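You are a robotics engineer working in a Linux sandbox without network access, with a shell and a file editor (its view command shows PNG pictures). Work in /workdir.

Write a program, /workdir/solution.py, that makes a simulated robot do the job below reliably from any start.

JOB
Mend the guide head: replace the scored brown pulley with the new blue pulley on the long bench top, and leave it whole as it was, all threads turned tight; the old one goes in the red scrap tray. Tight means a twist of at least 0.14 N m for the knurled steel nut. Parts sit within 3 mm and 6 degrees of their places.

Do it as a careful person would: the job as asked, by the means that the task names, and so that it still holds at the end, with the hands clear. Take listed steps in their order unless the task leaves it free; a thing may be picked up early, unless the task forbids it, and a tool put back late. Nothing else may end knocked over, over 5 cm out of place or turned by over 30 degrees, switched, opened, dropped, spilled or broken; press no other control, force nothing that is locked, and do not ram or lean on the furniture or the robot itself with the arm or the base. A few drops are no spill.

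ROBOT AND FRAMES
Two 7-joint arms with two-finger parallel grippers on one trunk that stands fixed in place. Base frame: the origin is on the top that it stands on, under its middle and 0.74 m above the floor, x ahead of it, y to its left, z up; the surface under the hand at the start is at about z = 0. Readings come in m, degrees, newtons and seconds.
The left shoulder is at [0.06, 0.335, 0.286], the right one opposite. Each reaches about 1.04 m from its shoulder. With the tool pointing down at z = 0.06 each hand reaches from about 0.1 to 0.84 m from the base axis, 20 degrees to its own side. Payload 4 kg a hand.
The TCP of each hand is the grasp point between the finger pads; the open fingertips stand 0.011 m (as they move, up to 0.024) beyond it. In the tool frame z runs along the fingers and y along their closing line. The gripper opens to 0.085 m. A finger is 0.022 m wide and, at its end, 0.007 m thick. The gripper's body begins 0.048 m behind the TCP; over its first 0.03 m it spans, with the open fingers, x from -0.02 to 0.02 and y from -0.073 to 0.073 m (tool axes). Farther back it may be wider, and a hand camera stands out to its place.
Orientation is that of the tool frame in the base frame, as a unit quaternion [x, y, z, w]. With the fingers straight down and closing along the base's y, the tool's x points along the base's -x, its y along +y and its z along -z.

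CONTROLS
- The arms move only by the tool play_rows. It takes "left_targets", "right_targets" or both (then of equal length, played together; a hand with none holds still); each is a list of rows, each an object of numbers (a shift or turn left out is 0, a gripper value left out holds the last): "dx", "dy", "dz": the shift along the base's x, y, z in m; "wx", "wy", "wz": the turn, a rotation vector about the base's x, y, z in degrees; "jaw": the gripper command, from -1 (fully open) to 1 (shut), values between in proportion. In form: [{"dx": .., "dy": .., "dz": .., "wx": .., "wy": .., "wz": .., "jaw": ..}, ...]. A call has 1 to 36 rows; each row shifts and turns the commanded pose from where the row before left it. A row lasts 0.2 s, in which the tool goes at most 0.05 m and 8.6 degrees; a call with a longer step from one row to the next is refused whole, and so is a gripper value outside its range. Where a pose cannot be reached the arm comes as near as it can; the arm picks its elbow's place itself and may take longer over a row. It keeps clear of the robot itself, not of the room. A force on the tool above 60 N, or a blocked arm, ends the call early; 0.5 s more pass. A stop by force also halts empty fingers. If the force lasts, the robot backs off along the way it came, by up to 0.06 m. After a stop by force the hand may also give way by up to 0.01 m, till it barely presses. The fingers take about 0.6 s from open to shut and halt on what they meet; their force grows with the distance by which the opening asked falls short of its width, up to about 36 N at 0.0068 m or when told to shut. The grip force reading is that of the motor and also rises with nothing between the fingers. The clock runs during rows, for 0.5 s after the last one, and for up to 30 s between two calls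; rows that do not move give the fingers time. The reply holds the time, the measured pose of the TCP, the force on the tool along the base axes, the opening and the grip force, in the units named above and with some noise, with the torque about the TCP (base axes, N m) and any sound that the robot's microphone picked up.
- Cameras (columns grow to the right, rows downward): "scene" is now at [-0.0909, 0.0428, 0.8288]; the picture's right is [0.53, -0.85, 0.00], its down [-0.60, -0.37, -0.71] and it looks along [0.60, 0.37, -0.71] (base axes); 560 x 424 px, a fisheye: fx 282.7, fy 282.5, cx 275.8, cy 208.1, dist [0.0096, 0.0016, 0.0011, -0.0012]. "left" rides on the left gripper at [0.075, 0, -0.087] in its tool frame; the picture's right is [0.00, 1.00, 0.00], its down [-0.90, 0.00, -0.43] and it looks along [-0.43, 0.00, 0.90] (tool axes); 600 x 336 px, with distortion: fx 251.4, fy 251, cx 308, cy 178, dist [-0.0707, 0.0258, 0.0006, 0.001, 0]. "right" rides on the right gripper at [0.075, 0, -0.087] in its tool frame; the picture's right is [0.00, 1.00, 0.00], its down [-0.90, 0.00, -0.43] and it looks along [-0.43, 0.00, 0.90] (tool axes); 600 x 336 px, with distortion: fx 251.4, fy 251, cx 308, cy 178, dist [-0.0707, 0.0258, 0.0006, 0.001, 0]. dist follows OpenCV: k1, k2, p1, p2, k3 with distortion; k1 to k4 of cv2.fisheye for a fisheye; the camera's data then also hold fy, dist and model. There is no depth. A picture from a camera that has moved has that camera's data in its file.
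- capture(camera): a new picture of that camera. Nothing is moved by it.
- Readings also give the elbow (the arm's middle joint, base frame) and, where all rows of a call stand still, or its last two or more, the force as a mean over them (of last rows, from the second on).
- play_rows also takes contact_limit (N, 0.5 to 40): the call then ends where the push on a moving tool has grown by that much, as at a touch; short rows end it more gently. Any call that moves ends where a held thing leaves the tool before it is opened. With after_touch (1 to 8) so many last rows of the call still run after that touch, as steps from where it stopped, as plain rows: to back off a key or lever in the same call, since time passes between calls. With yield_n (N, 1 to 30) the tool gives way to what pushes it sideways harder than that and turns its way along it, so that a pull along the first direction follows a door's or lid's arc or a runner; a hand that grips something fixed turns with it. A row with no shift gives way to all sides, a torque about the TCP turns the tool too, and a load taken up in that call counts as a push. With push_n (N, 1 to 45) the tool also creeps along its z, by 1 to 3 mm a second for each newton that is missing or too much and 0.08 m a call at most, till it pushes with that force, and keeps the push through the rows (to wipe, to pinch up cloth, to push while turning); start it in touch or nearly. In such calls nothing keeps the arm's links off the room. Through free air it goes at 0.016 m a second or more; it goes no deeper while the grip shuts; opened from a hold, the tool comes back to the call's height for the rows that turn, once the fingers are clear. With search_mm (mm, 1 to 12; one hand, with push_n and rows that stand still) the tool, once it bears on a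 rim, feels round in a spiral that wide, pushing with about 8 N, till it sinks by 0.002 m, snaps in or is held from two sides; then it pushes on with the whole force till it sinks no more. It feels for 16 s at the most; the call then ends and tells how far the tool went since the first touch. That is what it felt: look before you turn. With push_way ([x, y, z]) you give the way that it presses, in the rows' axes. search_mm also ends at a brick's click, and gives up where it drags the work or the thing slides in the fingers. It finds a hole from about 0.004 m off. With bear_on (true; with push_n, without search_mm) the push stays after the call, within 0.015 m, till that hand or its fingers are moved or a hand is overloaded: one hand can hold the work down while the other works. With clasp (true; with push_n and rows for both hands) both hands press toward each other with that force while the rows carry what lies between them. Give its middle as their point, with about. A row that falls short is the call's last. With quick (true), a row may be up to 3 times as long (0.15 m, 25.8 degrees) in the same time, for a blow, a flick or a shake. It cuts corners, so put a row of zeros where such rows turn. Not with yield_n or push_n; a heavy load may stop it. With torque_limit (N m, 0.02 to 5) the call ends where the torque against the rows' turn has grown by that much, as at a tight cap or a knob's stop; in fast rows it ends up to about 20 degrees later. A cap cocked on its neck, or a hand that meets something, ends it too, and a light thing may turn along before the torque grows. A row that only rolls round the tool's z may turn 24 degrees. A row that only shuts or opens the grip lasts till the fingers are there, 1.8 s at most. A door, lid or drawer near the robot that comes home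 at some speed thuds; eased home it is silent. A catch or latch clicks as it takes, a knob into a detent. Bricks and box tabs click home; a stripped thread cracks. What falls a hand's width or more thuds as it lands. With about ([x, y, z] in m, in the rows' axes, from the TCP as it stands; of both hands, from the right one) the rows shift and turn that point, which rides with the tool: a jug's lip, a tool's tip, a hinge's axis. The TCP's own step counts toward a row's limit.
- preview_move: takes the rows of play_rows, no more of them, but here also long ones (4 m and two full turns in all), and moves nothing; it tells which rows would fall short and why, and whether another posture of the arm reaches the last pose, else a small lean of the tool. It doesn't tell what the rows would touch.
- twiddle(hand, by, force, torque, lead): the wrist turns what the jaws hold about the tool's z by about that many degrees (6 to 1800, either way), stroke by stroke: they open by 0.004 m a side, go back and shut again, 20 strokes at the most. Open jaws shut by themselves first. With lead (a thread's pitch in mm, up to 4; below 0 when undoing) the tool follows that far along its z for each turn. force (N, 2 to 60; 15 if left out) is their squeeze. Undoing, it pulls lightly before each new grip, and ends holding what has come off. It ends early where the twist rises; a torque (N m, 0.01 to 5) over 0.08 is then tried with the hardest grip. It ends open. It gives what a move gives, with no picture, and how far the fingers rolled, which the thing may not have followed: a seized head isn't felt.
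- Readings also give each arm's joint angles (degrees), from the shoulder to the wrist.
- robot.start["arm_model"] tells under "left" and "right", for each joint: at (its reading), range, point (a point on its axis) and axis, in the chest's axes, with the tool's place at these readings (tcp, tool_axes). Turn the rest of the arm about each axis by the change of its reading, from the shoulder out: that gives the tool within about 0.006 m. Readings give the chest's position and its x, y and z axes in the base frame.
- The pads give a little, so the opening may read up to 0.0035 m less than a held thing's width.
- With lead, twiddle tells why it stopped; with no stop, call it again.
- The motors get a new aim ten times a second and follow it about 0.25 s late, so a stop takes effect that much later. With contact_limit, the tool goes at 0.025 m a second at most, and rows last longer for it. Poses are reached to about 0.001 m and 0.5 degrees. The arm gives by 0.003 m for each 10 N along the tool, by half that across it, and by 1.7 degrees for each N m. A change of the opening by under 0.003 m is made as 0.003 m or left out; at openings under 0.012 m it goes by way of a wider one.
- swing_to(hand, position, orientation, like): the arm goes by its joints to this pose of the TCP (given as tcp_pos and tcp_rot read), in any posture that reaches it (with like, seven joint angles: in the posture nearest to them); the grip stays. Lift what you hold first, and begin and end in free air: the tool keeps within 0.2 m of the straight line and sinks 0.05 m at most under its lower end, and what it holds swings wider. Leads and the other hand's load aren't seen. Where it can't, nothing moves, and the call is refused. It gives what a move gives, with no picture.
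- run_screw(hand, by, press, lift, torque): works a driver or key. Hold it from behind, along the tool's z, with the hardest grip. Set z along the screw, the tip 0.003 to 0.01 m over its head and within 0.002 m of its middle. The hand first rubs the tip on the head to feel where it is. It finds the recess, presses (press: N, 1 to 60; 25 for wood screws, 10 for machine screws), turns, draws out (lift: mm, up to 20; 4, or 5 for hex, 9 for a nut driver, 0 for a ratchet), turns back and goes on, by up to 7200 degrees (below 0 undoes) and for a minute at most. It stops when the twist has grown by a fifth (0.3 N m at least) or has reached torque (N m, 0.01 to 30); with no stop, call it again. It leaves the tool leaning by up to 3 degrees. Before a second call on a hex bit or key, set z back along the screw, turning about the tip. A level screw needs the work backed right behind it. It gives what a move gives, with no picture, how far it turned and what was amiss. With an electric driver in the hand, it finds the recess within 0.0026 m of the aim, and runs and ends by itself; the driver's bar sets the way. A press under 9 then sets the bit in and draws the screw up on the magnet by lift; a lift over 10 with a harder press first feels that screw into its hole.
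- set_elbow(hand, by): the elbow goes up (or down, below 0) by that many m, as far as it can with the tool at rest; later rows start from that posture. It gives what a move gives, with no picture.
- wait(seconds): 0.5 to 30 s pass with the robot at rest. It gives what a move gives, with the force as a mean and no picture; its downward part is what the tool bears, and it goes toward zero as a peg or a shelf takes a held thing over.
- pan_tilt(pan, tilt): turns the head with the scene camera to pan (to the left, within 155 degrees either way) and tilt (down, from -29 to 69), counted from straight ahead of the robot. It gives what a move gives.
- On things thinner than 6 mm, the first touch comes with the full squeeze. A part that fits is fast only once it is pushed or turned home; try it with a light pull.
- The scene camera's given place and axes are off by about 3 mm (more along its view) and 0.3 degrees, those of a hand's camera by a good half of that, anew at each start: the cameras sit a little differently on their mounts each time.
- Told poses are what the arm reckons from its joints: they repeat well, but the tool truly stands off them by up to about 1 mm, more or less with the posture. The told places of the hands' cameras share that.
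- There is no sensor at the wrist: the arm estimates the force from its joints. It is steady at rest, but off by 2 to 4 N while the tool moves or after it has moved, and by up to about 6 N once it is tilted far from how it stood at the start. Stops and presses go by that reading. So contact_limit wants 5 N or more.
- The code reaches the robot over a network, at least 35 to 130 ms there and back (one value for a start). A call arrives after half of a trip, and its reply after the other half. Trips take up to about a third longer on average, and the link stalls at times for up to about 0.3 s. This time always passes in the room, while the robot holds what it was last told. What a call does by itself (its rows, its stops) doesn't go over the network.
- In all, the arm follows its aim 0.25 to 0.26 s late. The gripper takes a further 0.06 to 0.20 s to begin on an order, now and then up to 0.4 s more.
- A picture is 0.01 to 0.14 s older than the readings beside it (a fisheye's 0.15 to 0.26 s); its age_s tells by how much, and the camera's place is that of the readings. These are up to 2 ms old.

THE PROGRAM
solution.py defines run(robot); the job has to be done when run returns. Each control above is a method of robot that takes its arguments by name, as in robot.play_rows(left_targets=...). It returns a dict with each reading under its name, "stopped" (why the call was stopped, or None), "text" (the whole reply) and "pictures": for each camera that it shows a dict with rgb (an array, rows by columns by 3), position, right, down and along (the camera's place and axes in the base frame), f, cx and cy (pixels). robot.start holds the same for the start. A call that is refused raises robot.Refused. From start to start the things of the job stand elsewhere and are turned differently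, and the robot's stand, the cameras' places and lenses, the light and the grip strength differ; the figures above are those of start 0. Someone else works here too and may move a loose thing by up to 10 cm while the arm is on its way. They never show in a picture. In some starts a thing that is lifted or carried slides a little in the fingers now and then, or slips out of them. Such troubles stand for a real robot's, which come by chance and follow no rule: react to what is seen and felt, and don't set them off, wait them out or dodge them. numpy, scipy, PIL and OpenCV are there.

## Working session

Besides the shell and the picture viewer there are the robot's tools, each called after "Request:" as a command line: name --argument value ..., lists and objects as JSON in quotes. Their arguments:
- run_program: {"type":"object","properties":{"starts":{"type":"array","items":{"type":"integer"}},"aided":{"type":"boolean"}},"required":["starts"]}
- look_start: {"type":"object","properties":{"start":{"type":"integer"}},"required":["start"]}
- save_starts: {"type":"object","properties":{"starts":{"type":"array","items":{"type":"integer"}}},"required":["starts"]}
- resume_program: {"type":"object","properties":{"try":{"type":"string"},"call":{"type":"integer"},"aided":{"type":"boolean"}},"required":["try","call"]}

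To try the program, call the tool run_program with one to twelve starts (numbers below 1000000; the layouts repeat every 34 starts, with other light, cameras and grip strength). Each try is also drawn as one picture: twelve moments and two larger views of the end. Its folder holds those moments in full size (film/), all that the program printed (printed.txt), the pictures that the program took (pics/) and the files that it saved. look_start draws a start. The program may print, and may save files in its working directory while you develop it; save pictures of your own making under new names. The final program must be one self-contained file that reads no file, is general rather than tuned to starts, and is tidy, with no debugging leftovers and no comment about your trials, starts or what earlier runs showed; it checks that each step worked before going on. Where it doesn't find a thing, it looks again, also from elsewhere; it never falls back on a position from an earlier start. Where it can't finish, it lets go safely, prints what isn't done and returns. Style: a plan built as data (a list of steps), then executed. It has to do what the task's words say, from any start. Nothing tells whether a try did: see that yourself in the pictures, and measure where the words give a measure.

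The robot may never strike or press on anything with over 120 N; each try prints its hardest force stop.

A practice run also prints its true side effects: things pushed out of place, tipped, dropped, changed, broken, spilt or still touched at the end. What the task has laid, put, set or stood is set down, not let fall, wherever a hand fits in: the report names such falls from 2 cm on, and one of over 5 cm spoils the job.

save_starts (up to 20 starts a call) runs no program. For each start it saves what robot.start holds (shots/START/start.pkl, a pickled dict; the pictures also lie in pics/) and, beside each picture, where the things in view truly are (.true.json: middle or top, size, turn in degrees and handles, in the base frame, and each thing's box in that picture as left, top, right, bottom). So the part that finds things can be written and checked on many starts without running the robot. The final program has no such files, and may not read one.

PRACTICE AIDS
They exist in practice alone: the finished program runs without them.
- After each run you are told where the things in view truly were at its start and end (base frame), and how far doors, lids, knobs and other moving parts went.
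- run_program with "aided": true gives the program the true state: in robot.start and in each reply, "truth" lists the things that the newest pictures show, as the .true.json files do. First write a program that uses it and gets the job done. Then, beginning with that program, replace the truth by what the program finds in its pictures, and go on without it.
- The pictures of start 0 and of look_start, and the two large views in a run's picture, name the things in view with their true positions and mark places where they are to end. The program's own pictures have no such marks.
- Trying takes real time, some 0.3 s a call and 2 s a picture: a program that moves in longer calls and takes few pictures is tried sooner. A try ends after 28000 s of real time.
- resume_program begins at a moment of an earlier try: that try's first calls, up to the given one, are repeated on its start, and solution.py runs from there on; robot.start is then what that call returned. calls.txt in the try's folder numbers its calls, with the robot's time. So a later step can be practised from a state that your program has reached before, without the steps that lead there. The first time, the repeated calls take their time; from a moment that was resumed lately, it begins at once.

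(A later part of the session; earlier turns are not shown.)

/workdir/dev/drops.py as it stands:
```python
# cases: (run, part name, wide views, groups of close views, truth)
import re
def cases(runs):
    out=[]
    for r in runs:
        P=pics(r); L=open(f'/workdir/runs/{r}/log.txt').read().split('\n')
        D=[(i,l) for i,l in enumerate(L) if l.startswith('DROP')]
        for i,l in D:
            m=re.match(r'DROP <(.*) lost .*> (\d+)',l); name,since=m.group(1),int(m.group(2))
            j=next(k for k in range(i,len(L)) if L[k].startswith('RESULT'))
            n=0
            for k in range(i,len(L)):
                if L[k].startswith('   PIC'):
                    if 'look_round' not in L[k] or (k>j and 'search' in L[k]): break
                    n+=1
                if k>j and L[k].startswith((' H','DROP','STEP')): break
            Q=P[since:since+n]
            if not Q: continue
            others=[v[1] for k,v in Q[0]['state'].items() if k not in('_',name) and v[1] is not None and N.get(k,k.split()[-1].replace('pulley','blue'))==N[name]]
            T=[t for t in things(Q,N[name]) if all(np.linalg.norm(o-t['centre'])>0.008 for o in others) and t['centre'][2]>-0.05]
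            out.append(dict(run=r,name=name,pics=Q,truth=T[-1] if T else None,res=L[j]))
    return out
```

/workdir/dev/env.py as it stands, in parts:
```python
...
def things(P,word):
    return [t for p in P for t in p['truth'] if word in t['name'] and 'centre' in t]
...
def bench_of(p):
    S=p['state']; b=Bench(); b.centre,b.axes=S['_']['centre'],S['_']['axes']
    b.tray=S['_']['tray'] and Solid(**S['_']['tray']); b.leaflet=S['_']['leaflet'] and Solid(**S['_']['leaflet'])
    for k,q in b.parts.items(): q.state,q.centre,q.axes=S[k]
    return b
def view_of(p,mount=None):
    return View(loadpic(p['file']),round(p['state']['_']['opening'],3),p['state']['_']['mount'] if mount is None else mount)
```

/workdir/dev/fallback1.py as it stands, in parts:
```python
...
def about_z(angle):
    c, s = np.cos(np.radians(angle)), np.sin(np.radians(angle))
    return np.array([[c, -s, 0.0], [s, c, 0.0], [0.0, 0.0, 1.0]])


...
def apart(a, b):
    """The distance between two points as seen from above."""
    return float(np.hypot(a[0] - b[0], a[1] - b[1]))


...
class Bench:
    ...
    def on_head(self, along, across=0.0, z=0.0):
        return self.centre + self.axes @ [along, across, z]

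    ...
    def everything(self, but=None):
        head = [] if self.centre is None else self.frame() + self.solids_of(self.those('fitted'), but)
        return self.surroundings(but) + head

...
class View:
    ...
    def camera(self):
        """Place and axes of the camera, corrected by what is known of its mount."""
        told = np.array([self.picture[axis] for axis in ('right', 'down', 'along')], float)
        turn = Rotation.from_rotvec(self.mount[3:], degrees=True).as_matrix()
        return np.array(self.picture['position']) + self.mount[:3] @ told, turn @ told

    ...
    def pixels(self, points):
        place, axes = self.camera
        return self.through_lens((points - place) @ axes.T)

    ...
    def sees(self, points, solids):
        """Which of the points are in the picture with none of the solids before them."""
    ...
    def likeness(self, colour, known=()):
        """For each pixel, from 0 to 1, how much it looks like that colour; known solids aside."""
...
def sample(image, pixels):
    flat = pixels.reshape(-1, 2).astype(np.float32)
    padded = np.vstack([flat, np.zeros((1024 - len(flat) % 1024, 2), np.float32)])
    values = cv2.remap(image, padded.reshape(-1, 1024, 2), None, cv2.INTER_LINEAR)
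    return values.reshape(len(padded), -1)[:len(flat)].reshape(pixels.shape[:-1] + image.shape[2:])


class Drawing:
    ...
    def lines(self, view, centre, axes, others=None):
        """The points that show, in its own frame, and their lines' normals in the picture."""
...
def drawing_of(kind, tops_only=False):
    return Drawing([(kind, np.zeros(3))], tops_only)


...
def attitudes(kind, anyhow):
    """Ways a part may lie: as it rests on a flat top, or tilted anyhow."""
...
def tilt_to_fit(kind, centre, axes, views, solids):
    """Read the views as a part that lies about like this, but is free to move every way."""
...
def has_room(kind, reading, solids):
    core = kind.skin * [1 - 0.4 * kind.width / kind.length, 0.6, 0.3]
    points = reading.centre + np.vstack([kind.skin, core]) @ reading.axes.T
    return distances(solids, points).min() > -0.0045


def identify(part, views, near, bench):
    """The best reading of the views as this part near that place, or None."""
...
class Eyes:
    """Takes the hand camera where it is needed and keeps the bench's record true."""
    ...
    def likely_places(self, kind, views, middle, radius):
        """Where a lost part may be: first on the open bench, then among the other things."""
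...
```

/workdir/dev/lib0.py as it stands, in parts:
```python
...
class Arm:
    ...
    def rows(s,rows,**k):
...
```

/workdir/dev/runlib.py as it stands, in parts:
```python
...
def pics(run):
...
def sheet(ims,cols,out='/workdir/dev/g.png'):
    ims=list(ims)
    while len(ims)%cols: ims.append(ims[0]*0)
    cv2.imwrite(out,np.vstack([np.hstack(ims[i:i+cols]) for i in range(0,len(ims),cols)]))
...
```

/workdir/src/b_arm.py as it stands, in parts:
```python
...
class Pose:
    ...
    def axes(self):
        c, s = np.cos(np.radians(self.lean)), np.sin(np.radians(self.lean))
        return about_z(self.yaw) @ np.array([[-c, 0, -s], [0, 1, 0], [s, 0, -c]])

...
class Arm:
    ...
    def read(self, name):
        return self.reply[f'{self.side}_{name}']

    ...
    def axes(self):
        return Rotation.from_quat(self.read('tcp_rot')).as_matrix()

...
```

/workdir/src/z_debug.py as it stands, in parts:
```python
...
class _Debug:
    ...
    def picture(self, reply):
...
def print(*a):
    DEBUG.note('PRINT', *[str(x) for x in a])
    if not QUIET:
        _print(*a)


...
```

```bash
cd /workdir; cat >> dev/drops.py <<'E'
def aim_of(vs):
    A=np.zeros((3,3)); b=np.zeros(3)
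    for v in vs:
        c,g=np.array(v.picture['position']),np.array(v.picture['along']); M=np.eye(3)-np.outer(g,g); A+=M; b+=M@c
    return np.linalg.solve(A+1e-9*np.eye(3),b)
def groups(c):
    """close groups of views: (aim, views)"""
    V=[view_of(p) for p in c['pics']]; out=[]; i=0
    while i<len(V)-1:
        g=V[i:i+2]; a=aim_of(g)
        d=[np.linalg.norm(np.array(v.picture['position'])-a) for v in g]
        off=lambda v:np.linalg.norm(np.cross(a-np.array(v.picture['position']),np.array(v.picture['along'])))
        if abs(d[0]-d[1])>0.006 or off(g[0])>0.002 or min(abs(d[0]-x) for x in (.18,.22,.38))>0.012: i+=1; continue
        if i+2<len(V) and off(V[i+2])<0.004 and abs(np.linalg.norm(np.array(V[i+2].picture['position'])-a)-d[0])<0.01: g=V[i:i+3]
        out.append((a,d[0],g,i)); i+=len(g)
    return out
ALL=sorted(x.split('/')[-1] for x in glob.glob('/workdir/runs/017_*'))
E
cat > dev/t_d2.py <<'E'
exec(open('/workdir/dev/env.py').read()); exec(open('/workdir/dev/drops.py').read())
from multiprocessing import Pool
C=cases(ALL)
def one(i):
    c=C[i]; t=c['truth']; out=[]
    if t is None: return []
    b=bench_of(c['pics'][0]); part=b.parts[c['name']]; kind=part.kind
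    e=Eyes.__new__(Eyes); e.bench=b
    for a,d,V,k in groups(c):
        if d>0.3: continue
        real=apart(a,t['centre'])<(0.08 if kind.oblong else 0.03)
        if not real and 'all' not in sys.argv: continue
        t0=time.time()
        near=e.likely_places(kind,V,a,0.03)[1]
        r=identify(part,V,near[0],b) if near else None
        tl=r and np.degrees(np.arccos(np.clip(r.axes[2,2],-1,1)))
        out.append(f"{i} {c['name']} k{k} {'REAL' if real else 'fake'} t{t['tilt']} z{t['centre'][2]} near {near and ((near[0]-t['centre'])*1e3).round()} "+(f"err {((r.centre-t['centre'])*1e3).round(1)} t{tl:.0f} share {r.share:.2f} ev {r.evidence:.0f}" if r else 'None')+f" {time.time()-t0:.1f}s")
    return out
I=[int(x) for x in sys.argv[1:] if x.isdigit()] or range(len(C))
with Pool(2) as p:
    for o in p.imap(one,I):
        for l in o: print(l)
E
OMP_NUM_THREADS=1 python3 dev/t_d2.py
```

```text
Still running in the background as job /tmp/bash_jobs.1000/5e027ee93a10 (pid 4449).
```

```bash
cat /tmp/bash_jobs.1000/5e027ee93a10/stdout; top -bn1 | head -12
```

```text
top - 03:34:55 up  3:53,  0 users,  load average: 3.90, 3.42, 2.16
Tasks: 84 total, 3 running, 81 sleep, 0 d-sleep, 0 stopped, 0 zombie
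%Cpu(s): 95.1 us,  4.9 sy,  0.0 ni,  0.0 id,  0.0 wa,  0.0 hi,  0.0 si,  0.0 st 
MiB Mem :   3984.7 total,   2718.9 free,   1048.7 used,    447.5 buff/cache     
MiB Swap:      0.0 total,      0.0 free,      0.0 used.   2936.1 avail Mem 

  PID USER      PR  NI    VIRT    RES    SHR S  %CPU  %MEM     TIME+ COMMAND
 4454 agent     20   0  811804 426976  24856 R  99.1  10.5   9:38.62 python3.13
 4455 agent     20   0  708536 323688  24856 R  94.1   7.9   9:37.93 python3.13
 2466 root      20   0       0      0      0 I   5.0   0.0   0:45.62 kdamond.0
    1 root      10 -10   65932  13604   9996 S   0.0   0.3   0:54.69 process_a+
    2 root      20   0       0      0      0 S   0.0   0.0   0:00.00 kthreadd
```

```bash
cat /tmp/bash_jobs.1000/5e027ee93a10/stdout | sed 's/ REAL//; s/  */ /g'
```

```text
0 cap k9 t0 z0.077 near [-3. 2. 7.] err [ 0.3 -0.2 -0.1] t1 share 0.80 ev 53 3.0s
1 cap k3 t180 z0.008 near [1. 2. 4.] err [ 0.4 1. -0.5] t180 share 0.78 ev 72 2.9s
2 far nut k15 t90 z0.013 near [ 1. -5. 1.] err [-0.4 -0.2 -0.9] t90 share 0.61 ev 37 5.3s
3 far nut k18 t90 z0.013 near [-3. 1. 1.] err [ 0. -0.2 -0.9] t90 share 0.67 ev 34 5.7s
4 far nut k6 t90 z0.082 near [-12. -0. -8.] err [-0.1 0.5 -1.2] t91 share 0.64 ev 51 4.8s
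5 near nut k12 t90 z0.013 near [-1. -8. 1.] err [-0. -0.1 -0.9] t90 share 0.55 ev 28 4.5s
5 near nut k20 t90 z0.013 near [ 1. -5. 1.] err [ 0.2 -0.3 -0.9] t90 share 0.70 ev 45 4.5s
6 bridge k3 t0 z0.005 near [] None 0.1s
6 bridge k6 t0 z0.005 near [31. 59. 2.] err [ 6.1 11. -0.5] t0 share 0.79 ev 68 78.8s
6 bridge k9 t0 z0.005 near [] None 0.1s
7 bridge k3 t17 z0.02 near [ 41. 53. -13.] err [-1.6 34.5 -8. ] t90 share 0.47 ev 31 66.0s
7 bridge k6 t17 z0.02 near [-43. -55. -13.] err [-48.1 -14.4 -8. ] t90 share 0.34 ev 35 69.9s
7 bridge k12 t17 z0.02 near [ 41. 53. -13.] err [ 2.2 37.8 -8. ] t90 share 0.31 ev 21 62.9s
7 bridge k21 t17 z0.02 near [-1. 3. -1.] err [0. 0.1 0.1] t11 share 0.83 ev 85 89.4s
8 spacer k19 t90 z0.008 near [-3. 0. 2.] err [-0.6 0.8 0.8] t90 share 0.56 ev 62 1.7s
9 old pulley k3 t0 z0.009 near [ 0. -1. 17.] err [-4.1 0. 15.9] t90 share 0.30 ev 5 7.4s
9 old pulley k6 t0 z0.009 near [ 1. -0. 17.] err [-3.1 1. 15.9] t90 share 0.24 ev -2 7.2s
9 old pulley k21 t0 z0.009 near [ 1. 1. 17.] err [0.3 0. 2.1] t11 share 0.56 ev 130 7.7s
10 old pulley k3 t0 z0.009 near [4. 1. 5.] err [-0.2 0.6 0. ] t0 share 0.90 ev 110 3.8s
11 cap k6 t180 z0.077 near [ 0. -0. 7.] err [-1.1 0.3 -0.7] t180 share 0.77 ev 77 2.5s
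12 cap k3 t0 z0.078 near [ 10. -14. -18.] err [-0.9 0.3 0.5] t0 share 0.91 ev 56 2.4s
14 near nut k3 t180 z0.009 near [-2. -1. 5.] err [-0.8 0.4 0. ] t180 share 0.80 ev 105 4.7s
17 old pulley k6 t15 z0.015 near [ 1. 0. -1.] err [-0.9 -0. 0.6] t15 share 0.94 ev 153 6.4s
18 old pulley k6 t142 z0.044 near [-4. 12. 6.] err [-1. 0.2 0.1] t37 share 0.82 ev 142 6.6s
19 cap k3 t180 z0.008 near [-1. -1. 4.] err [-0.4 0.2 -0.5] t180 share 0.68 ev 73 2.5s
20 cap k3 t180 z0.008 near [-1. 3. 4.] err [-0.8 1. -0.5] t180 share 0.67 ev 73 2.5s
22 near nut k18 t0 z0.078 near [ 1. -4. -4.] err [-0.9 0.4 -0.3] t5 share 0.63 ev 78 5.2s
23 bridge k3 t0 z0.005 near [-36. -56. 2.] err [-76.4 -9.2 7. ] t90 share 0.61 ev 71 80.5s
23 bridge k9 t0 z0.005 near [42. 58. 2.] err [-3.7 62.5 7. ] t90 share 0.51 ev 42 73.6s
23 bridge k21 t0 z0.005 near [-0. 1. 2.] err [-46.1 19. 7. ] t90 share 0.37 ev 52 71.1s
24 bridge k3 t0 z0.005 near [-44. -53. 2.] err [-37.8 -6.3 7. ] t90 share 0.32 ev 20 76.0s
24 bridge k12 t0 z0.005 near [-7. 7. 2.] err [ 0.8 29.9 7. ] t90 share 0.63 ev 42 61.9s
24 bridge k27 t0 z0.005 near [-10. 6. 2.] err [ 2.6 31.5 7. ] t90 share 0.59 ev 43 59.3s
25 spacer k12 t180 z0.006 near [-0. 0. 4.] err [-0.3 0.3 0. ] t0 share 0.67 ev 85 2.1s
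26 old pulley k3 t0 z0.009 near [1. 2. 5.] err [-0.7 0.5 0. ] t0 share 0.91 ev 162 6.2s
29 far nut k36 t180 z0.009 near [ 3. -3. 5.] err [0.6 0.2 0. ] t180 share 0.55 ev 99 4.7s
30 near nut k15 t0 z0.009 near [0. 0. 5.] err [1.3 0.5 0. ] t0 share 0.73 ev 75 4.8s
31 near nut k36 t180 z0.027 near [-3. -1. -1.] err [ 2. 0.7 -2.1] t169 share 0.55 ev 76 5.2s
32 bridge k6 t0 z0.065 near [-56. -53. 2.] err [ 0.5 0.1 -0.5] t0 share 0.79 ev 80 106.0s
33 bridge k24 t0 z0.065 near [47. 54. 14.] err [ 0.3 -0.2 -0.5] t0 share 0.64 ev 69 117.9s
34 spacer k3 t90 z0.008 near [-0. -2. 2.] err [-0.8 -0.8 -2. ] t0 share 0.43 ev 40 1.9s
34 spacer k27 t90 z0.008 near [ 1. -1. 2.] err [-0.3 -0.4 -2. ] t0 share 0.47 ev 39 1.9s
35 old pulley k3 t121 z0.025 near [ 2. 2. 13.] err [ 0. 0.4 -0.3] t58 share 0.78 ev 129 5.8s
37 cap k6 t0 z0.078 near [ 0. -1. 6.] err [ 0.5 -0.9 0.5] t0 share 0.92 ev 57 2.6s
38 cap k3 t180 z0.008 near [-2. 1. 4.] err [ 0. -0.4 -0.5] t180 share 0.78 ev 77 2.6s
40 near nut k3 t180 z0.009 near [3. 3. 5.] err [ 0.1 -0.4 0. ] t180 share 0.71 ev 83 4.6s
41 bridge k9 t0 z0.005 near [-52. -49. 2.] err [-7.8 -8.2 -0.5] t0 share 0.74 ev 66 62.2s
42 spacer k3 t90 z0.008 near [ 0. -2. 2.] err [ 0.3 -0. 0.8] t90 share 0.72 ev 60 1.7s
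43 spacer k3 t90 z0.03 near [2. 1. 4.] err [ 0.2 -0.1 -0.5] t89 share 0.75 ev 43 1.9s
44 old pulley k6 t0 z0.039 near [-3. 2. 47.] err [-0.4 -0.7 0. ] t0 share 0.88 ev 138 5.4s
45 old pulley k3 t180 z0.009 near [ 1. -1. 5.] err [-0.4 -0.6 0. ] t0 share 0.99 ev 165 5.3s
46 cap k3 t0 z0.077 near [-2. -1. 7.] err [ 0.1 0. -0.3] t1 share 0.88 ev 54 2.5s
47 cap k3 t90 z0.009 near [1. 1. 3.] err [1.8 0.4 0.1] t90 share 0.54 ev 40 2.4s
47 cap k27 t90 z0.009 near [-1. 0. 3.] err [2.1 0.4 0.1] t90 share 0.61 ev 46 2.4s
48 far nut k3 t90 z0.013 near [11. 0. 1.] err [ 0.7 1. -0.9] t90 share 0.64 ev 49 4.7s
49 near nut k3 t49 z0.012 near [17. -5. 2.] err [ 3.2 -3. 0.1] t90 share 0.42 ev 21 4.9s
49 near nut k30 t49 z0.012 near [-10. -44. 2.] err [-12.8 -31.2 4.6] t93 share 0.37 ev -7 4.4s
50 bridge k3 t0 z0.005 near [-43. -51. 2.] err [-2.2 -3. 1.6] t28 share 0.73 ev 77 72.1s
50 bridge k9 t0 z0.005 near [-1. 0. 2.] err [-40.7 41.8 7. ] t90 share 0.78 ev 83 69.5s
50 bridge k12 t0 z0.005 near [-4. 1. 2.] err [-0.4 0.2 1.8] t24 share 0.62 ev 78 66.2s
51 bridge k3 t0 z0.005 near [42. 53. 2.] err [ 7.5 8.5 -0.5] t0 share 0.79 ev 72 68.4s
52 spacer k6 t180 z0.006 near [-0. -1. 4.] err [0.2 0.2 0. ] t0 share 0.94 ev 95 1.9s
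53 spacer k6 t90 z0.056 near [2. 1. 2.] err [-0.4 0.1 1.4] t93 share 0.58 ev 40 2.0s
53 spacer k15 t90 z0.056 near [0. 1. 2.] err [-0.3 -0.2 0.3] t93 share 0.54 ev 44 2.0s
54 old pulley k6 t127 z0.047 near [-1. -0. 3.] err [0.9 1. 0.2] t53 share 0.91 ev 143 6.0s
55 old pulley k12 t0 z0.009 near [1. 2. 5.] err [-0.2 0.9 0. ] t0 share 0.93 ev 161 5.9s
```

```bash
cd /workdir; cat >> dev/drops.py <<'E'
def patch(v,P,size,out=200,im=None):
    u=v.pixels(np.array([P]))[0]; d=np.linalg.norm(v.camera[0]-P); half=size/d*v.picture['f']
    im=v.picture['rgb'][...,::-1].copy() if im is None else im
    s=out/2/half; M=np.array([[s,0,out/2-s*u[0]],[0,s,out/2-s*u[1]]])
    return cv2.warpAffine(im,M,(out,out),flags=cv2.INTER_CUBIC),M
def marks(im,M,px,col=(0,0,255)):
    for q in px@M[:,:2].T+M[:,2]:
        if np.abs(q).max()<3000: cv2.circle(im,tuple(int(round(x)) for x in q),1,col,-1)
    return im
E
cat > dev/t_d3.py <<'E'
exec(open('/workdir/dev/env.py').read()); exec(open('/workdir/dev/drops.py').read())
C=cases(ALL); ims=[]
for a in sys.argv[2:]:
    i,k=map(int,a.split(':')); c=C[i]
    V=[view_of(p) for p in c['pics'][k:k+3]]
    for v in (V*3)[:3]:
        im,M=patch(v,np.array(c['truth']['centre']),float(sys.argv[1]),210); cv2.putText(im,f"{a} {c['name']} t{c['truth']['tilt']}",(3,14),0,0.45,(0,255,255),1); ims.append(im)
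sheet(ims,6)
E
python3 dev/t_d3.py 0.03 9:3 8:19 34:3 47:3 53:6 5:12 29:36 31:36 49:3 22:18
```

```text
(no output)
```

View /workdir/dev/g.png

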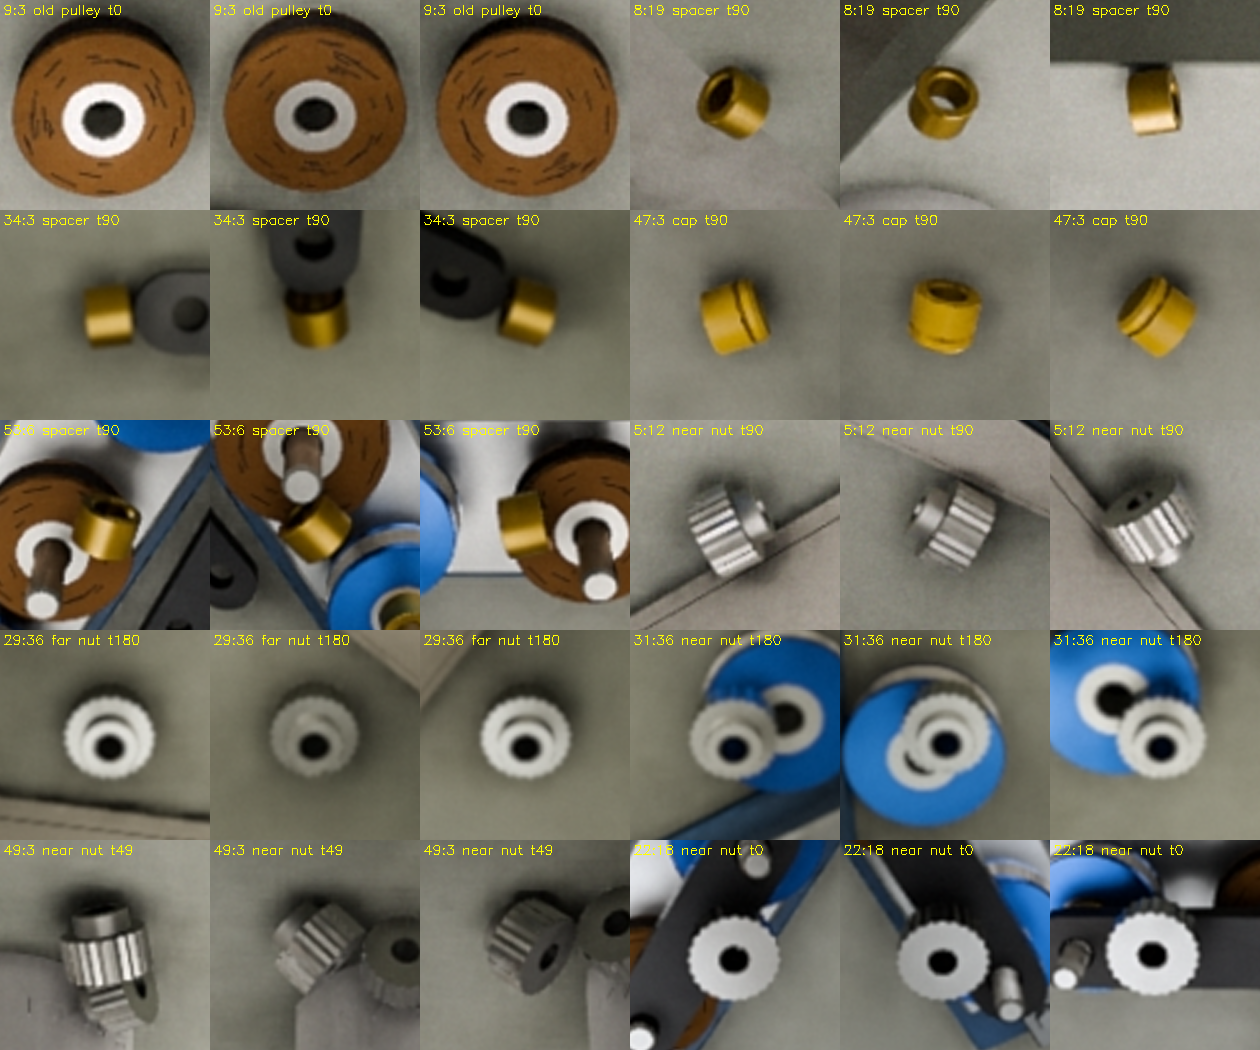

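```bash
cd /workdir; cat > dev/t_d4.py <<'E'
exec(open('/workdir/dev/env.py').read()); exec(open('/workdir/dev/drops.py').read())
C=cases(ALL); ims=[]
for a in sys.argv[2:]:
    i,k=map(int,a.split(':')); c=C[i]; b=bench_of(c['pics'][0]); kind=b.parts[c['name']].kind
    V=[view_of(p) for p in c['pics'][k:k+3]]
    for v in (V*3)[:3]:
        im,M=patch(v,np.array(c['truth']['centre']),float(sys.argv[1]),210); cv2.putText(im,f"{a} {c['name']} t{c['truth']['tilt']}",(3,14),0,0.45,(0,255,255),1); ims.append(im)
    for v in (V*3)[:3]:
        L=cv2.cvtColor((255*v.likeness(kind.colour)).astype(np.uint8),cv2.COLOR_GRAY2BGR)
        ims.append(patch(v,np.array(c['truth']['centre']),float(sys.argv[1]),210,L)[0])
sheet(ims,6)
E
python3 dev/t_d4.py 0.11 7:3 23:21 24:12 50:9 33:24; grep -A3 'close_on <spacer' runs/018_start12/log.txt | head -3 | cut -c1-150
```

```text
 H close_on <spacer fitted [0.3316, 0.3463, 0.054] t0> G([0.3316, 0.3463, 0.0735] y-135 l0) w0.018 rest0 tilt0.0 True -> None cpu0.0
   154 t345.5 n6 [0.3314, 0.3457, 0.1192] y-135.0 l0.2 F [1.4, 1.2, 0.1] Tz 0.04 w 0.018 33.6 j7 -66.9 el 0.684  
   156 t348.0 n9 [0.4308, 0.3319, 0.0654] y-90.2 l-0.1 F [-0.4, 2.2, 0.4] Tz 0.05 w 0.018 34.1 j7 -111.0 el 0.6401  
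```

View /workdir/dev/g.png

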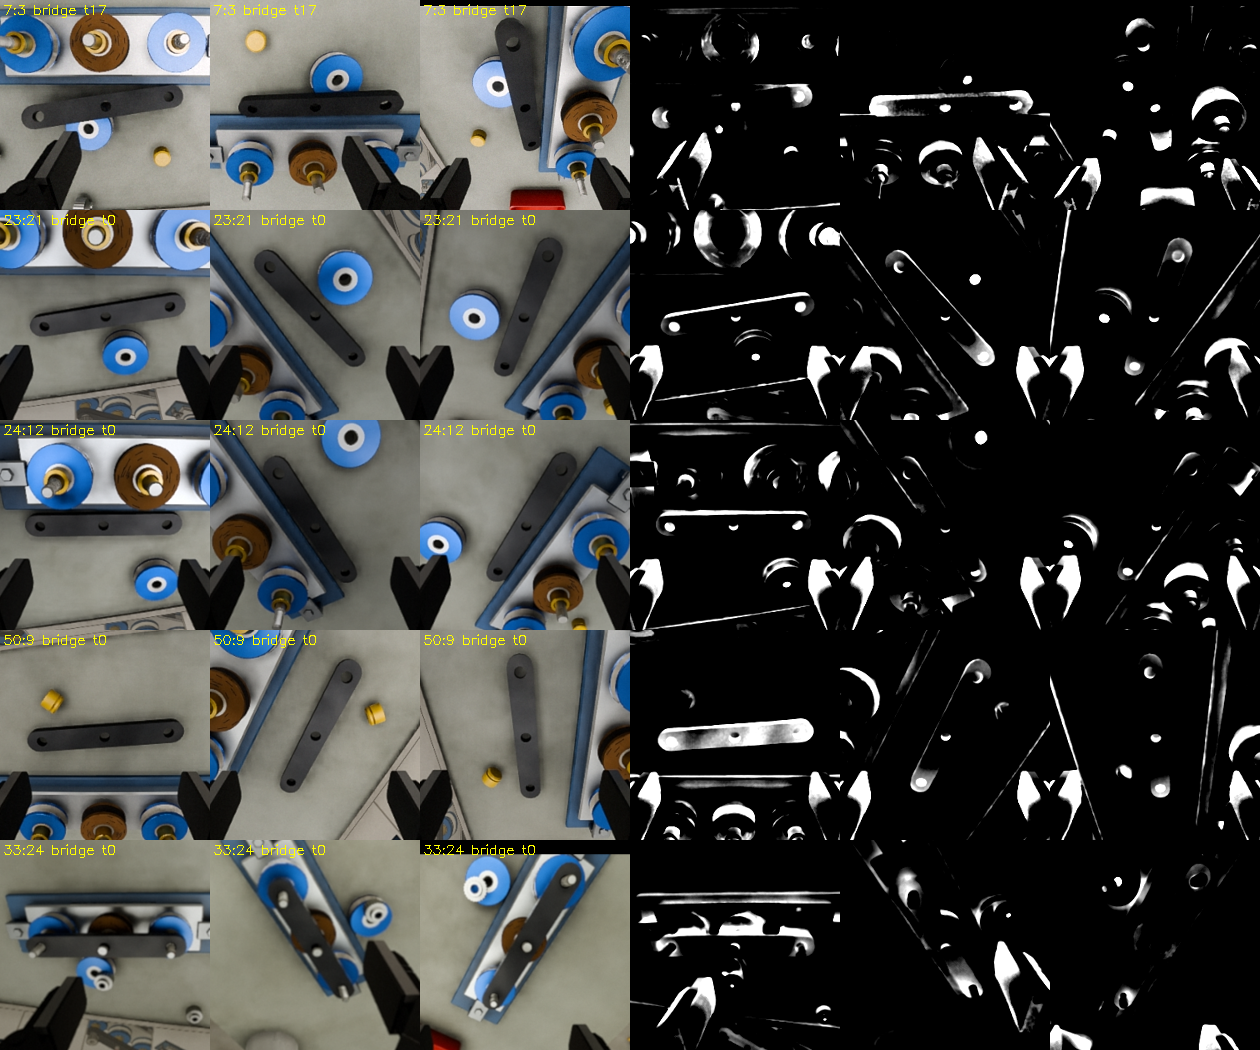

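```bash
cd /workdir; cat > dev/t_col.py <<'E'
exec(open('/workdir/dev/env.py').read())
RR=sorted(x.split('/')[-1] for x in glob.glob('/workdir/runs/01[78]_*'))
for r in RR:
    P=pics(r); rows=[]; pl=[]; be=[]
    for p in P[::3]:
        T=things([p],'bridge')
        if not T or T[0]['tilt']>2 or p['state']['_']['centre'] is None or T[0]['centre'][2]<-.01: continue
        t=T[0]; v=view_of(p); b=bench_of(p); A=about_z(t['yaw'])
        pts=np.array(t['centre'])+np.array([[x,y,0.0045] for x in(-.04,-.03,.03,.04) for y in(-.004,.004)])@A.T
        ok=v.sees(pts,b.everything(b.parts['bridge']))
        L=np.log(v.colour+12); g=L.mean(axis=2); ref=np.median(L[v.free>0],axis=0)
        def feat(pts):
            s=sample(L,v.pixels(pts))-ref; return np.c_[s.mean(1),s[:,2]-s[:,0],s[:,1]-(s[:,0]+s[:,2])/2]
        if ok.any(): rows.append(np.median(feat(pts[ok]),axis=0))
        q=np.array([b.on_head(x,y,0.008) for x in (-.08,0,.08) for y in (-.035,.035)]); ok=v.sees(q,b.everything())
        if ok.any(): pl.append(np.median(feat(q[ok]),axis=0))
        q=np.array([b.on_head(x,y,0.0) for x in (-.08,0,.08) for y in (-.06,.06,.1)]); ok=v.sees(q,b.everything())
        if ok.any(): be.append(np.median(feat(q[ok]),axis=0))
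    f=lambda R:' | '.join(str(np.percentile(np.array(R)[:,k],[5,50,95]).round(2)) for k in range(3))
    print(r,len(rows),'\n bridge',f(rows),'\n plate ',f(pl),'\n bench ',f(be))
E
python3 dev/t_col.py
```

```text
017_start34 39 
 bridge [-1.25 -0.78 -0.46] | [0.04 0.06 0.09] | [-0.03 -0.02 -0.01] 
 plate  [-0.81 -0.53 -0.25] | [0.31 0.54 0.8 ] | [-0.02  0.    0.06] 
 bench  [-0.12 -0.    0.12] | [-0.02  0.01  0.05] | [-0.    0.01  0.03]
017_start39 26 
 bridge [-1.17 -0.76 -0.52] | [0.01 0.06 0.12] | [-0.03 -0.02  0.02] 
 plate  [-0.93 -0.61 -0.33] | [0.29 0.45 0.73] | [-0.03 -0.01  0.02] 
 bench  [-0.25 -0.09  0.08] | [-0.04 -0.01  0.03] | [0.01 0.02 0.04]
017_start44 40 
 bridge [-1.33 -0.94 -0.51] | [0.06 0.1  0.16] | [-0.05 -0.04 -0.02] 
 plate  [-0.89 -0.68 -0.39] | [0.37 0.59 0.82] | [-0.04 -0.01  0.03] 
 bench  [-0.5  -0.01  0.23] | [-0.02  0.    0.04] | [-0.    0.01  0.03]
017_start53 40 
 bridge [-1.29 -0.88 -0.46] | [0.05 0.08 0.11] | [-0.05 -0.03 -0.02] 
 plate  [-1.08 -0.61 -0.32] | [0.39 0.5  0.77] | [-0.04 -0.02  0.02] 
 bench  [-0.25 -0.02  0.37] | [-0.03 -0.    0.05] | [-0.02  0.01  0.03]
017_start58 33 
 bridge [-1.24 -0.84 -0.54] | [0.06 0.1  0.15] | [-0.04 -0.03 -0.  ] 
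 plate  [-0.83 -0.63 -0.42] | [0.44 0.55 0.9 ] | [-0.03 -0.    0.06] 
 bench  [-0.17 -0.01  0.12] | [-0.01  0.01  0.03] | [-0.    0.01  0.03]
017_start61 34 
 bridge [-1.27 -0.96 -0.49] | [0.07 0.09 0.13] | [-0.04 -0.03 -0.02] 
 plate  [-0.8  -0.56 -0.37] | [0.38 0.54 0.85] | [-0.03 -0.01  0.04] 
 bench  [-0.14  0.    0.11] | [-0.02 -0.    0.05] | [0.   0.01 0.03]
018_start12 5 
 bridge [-1.14 -1.1  -0.62] | [0.09 0.1  0.11] | [-0.03 -0.03 -0.02] 
 plate  [-0.78 -0.56 -0.46] | [0.39 0.52 0.74] | [-0.03 -0.01  0.05] 
 bench  [-0.05  0.01  0.07] | [-0.02  0.    0.01] | [0.   0.01 0.02]
018_start3 6 
 bridge [-1.23 -1.12 -0.64] | [-0.02  0.09  0.1 ] | [-0.04 -0.03 -0.  ] 
 plate  [-0.71 -0.63 -0.4 ] | [0.41 0.48 0.6 ] | [-0.03 -0.02 -0.01] 
 bench  [-0.47  0.    0.05] | [-0.01  0.    0.77] | [-0.   0.   0.2]
018_start6 6 
 bridge [-1.24 -1.1  -0.89] | [0.08 0.11 0.12] | [-0.04 -0.04 -0.03] 
 plate  [-0.77 -0.62 -0.34] | [0.45 0.55 0.61] | [-0.03 -0.03 -0.02] 
 bench  [-0.09 -0.02  0.08] | [-0.02 -0.01  0.01] | [0.   0.01 0.01]
```

```bash
cd /workdir; cat > dev/t_d5.py <<'E'
exec(open('/workdir/dev/env.py').read()); exec(open('/workdir/dev/drops.py').read())
C=cases(ALL); ims=[]
for a in sys.argv[2:]:
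    i,k=map(int,a.split(':')); c=C[i]; b=bench_of(c['pics'][0]); part=b.parts[c['name']]; kind=part.kind
    V=[view_of(p) for p in c['pics'][k:k+3]]; tc=np.array(c['truth']['centre'])
    best=max([tilt_to_fit(kind,tc,A,V,b.everything()) for A in attitudes(kind,True) if abs(np.degrees(np.arccos(A[2,2]))-(min(c['truth']['tilt'],180-c['truth']['tilt']) if kind.reversible else c['truth']['tilt']))<10],key=lambda r:r.evidence)
    print(a,(best.centre-tc)*1e3,best.axes[:,2],best.share,best.evidence,has_room(kind,best,b.everything()))
    for v in (V*3)[:3]:
        im,M=patch(v,tc,float(sys.argv[1]),210); cv2.putText(im,f"{a} {c['name']} t{c['truth']['tilt']}",(3,14),0,0.45,(0,255,255),1)
        pts,_=drawing_of(kind).lines(v,best.centre,best.axes,b.everything())
        ims.append(marks(im,M,v.pixels(best.centre+pts@best.axes.T)))
sheet(ims,6)
E
python3 dev/t_d5.py 0.02 8:19 34:3 47:3 53:6 5:12 29:36 31:36 49:3
```

```text
8:19 [-0.5075  0.3789 -0.6984] [-0.4938 -0.8695 -0.0083] 0.7486631016042781 60.31812759291148 True
34:3 [ 0.4742 -0.1036 -0.5567] [ 0.6294  0.7761 -0.0398] 0.6805555555555556 35.41110417199399 True
47:3 [ 0.0974  0.2055 -0.105 ] [-0.9937 -0.0901  0.0664] 0.6690647482014388 38.8609133955232 True
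53:6 [-0.0886  0.2085  0.8676] [ 0.506   0.8624 -0.0145] 0.5632911392405063 41.749975916451206 True
5:12 [-0.1194 -0.0756 -0.3724] [-0.707  -0.7072 -0.0015] 0.5563636363636364 30.06941168693071 True
29:36 [ 0.4245  0.3579 -1.6665] [ 0.0038  0.0014 -1.    ] 0.7090301003344481 102.44999354559766 True
31:36 [ 0.6909  0.6761 -1.2103] [-0.0094 -0.0078 -0.9999] 0.6490066225165563 75.00970417902295 True
49:3 [ 0.1621  0.1024 -0.9322] [-0.4062 -0.6282  0.6636] 0.648068669527897 45.49854509719792 True
```

View /workdir/dev/g.png

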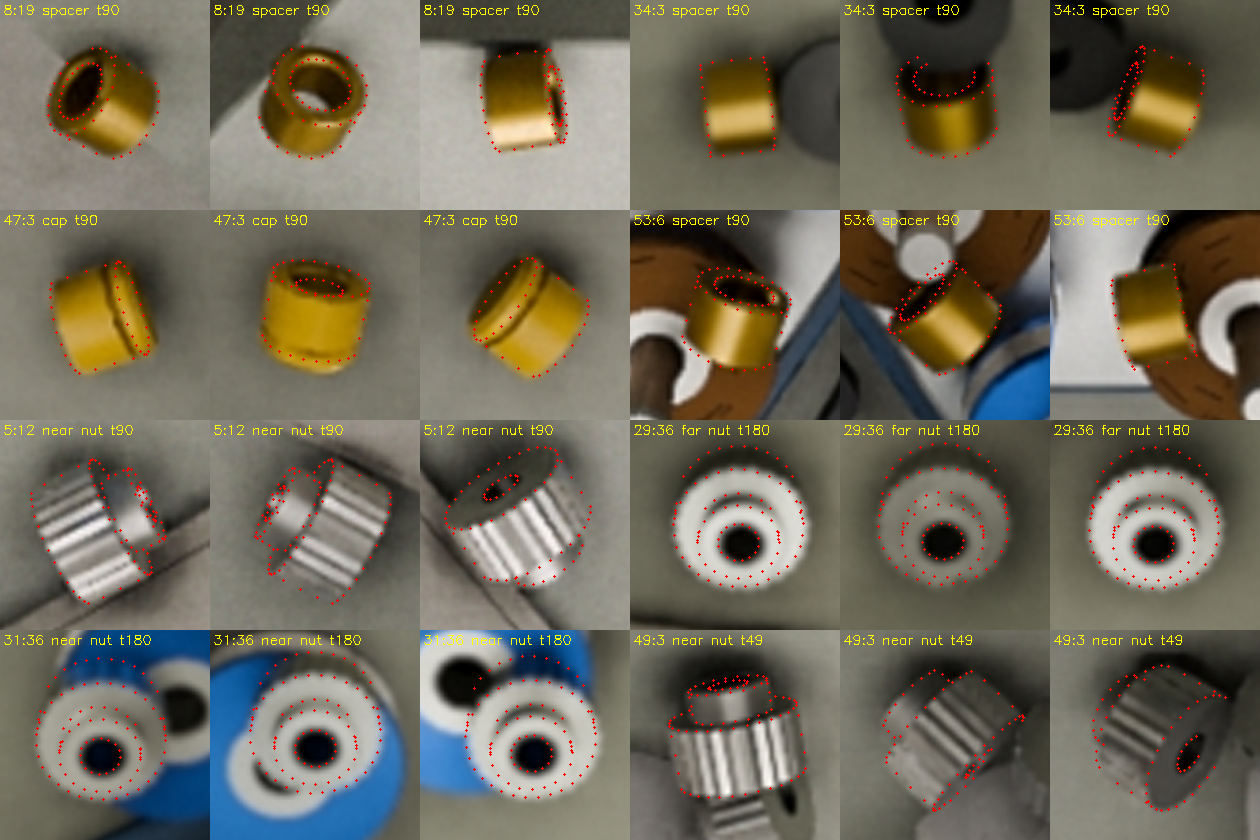

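```bash
cd /workdir; cat > dev/t_d6.py <<'E'
exec(open('/workdir/dev/env.py').read()); exec(open('/workdir/dev/drops.py').read())
C=cases(ALL); ims=[]
for a in sys.argv[1:]:
    i,k=map(int,a.split(':')); c=C[i]; b=bench_of(c['pics'][0]); part=b.parts[c['name']]; kind=part.kind
    V=[view_of(p) for p in c['pics'][:3]]; tc=np.array(c['truth']['centre'])
    e=Eyes.__new__(Eyes); e.bench=b
    A,B=e.likely_places(kind,V,b.centre,0.5)
    v=V[k]; im=v.picture['rgb'][...,::-1].copy()
    for n,x in enumerate(A[:14]):
        u=v.pixels(x[None])[0].astype(int); cv2.circle(im,tuple(map(int,u)),8,(0,0,255),1); cv2.putText(im,str(n),(int(u[0])+8,int(u[1])),0,.4,(0,255,255),1)
    u=v.pixels(tc[None])[0].astype(int); cv2.circle(im,tuple(map(int,u)),14,(0,255,0),1)
    ims.append(im)
sheet(ims,2)
E
python3 dev/t_d6.py 2:1 3:0 29:0 29:1 31:0 31:1
```

```text
(no output)
```

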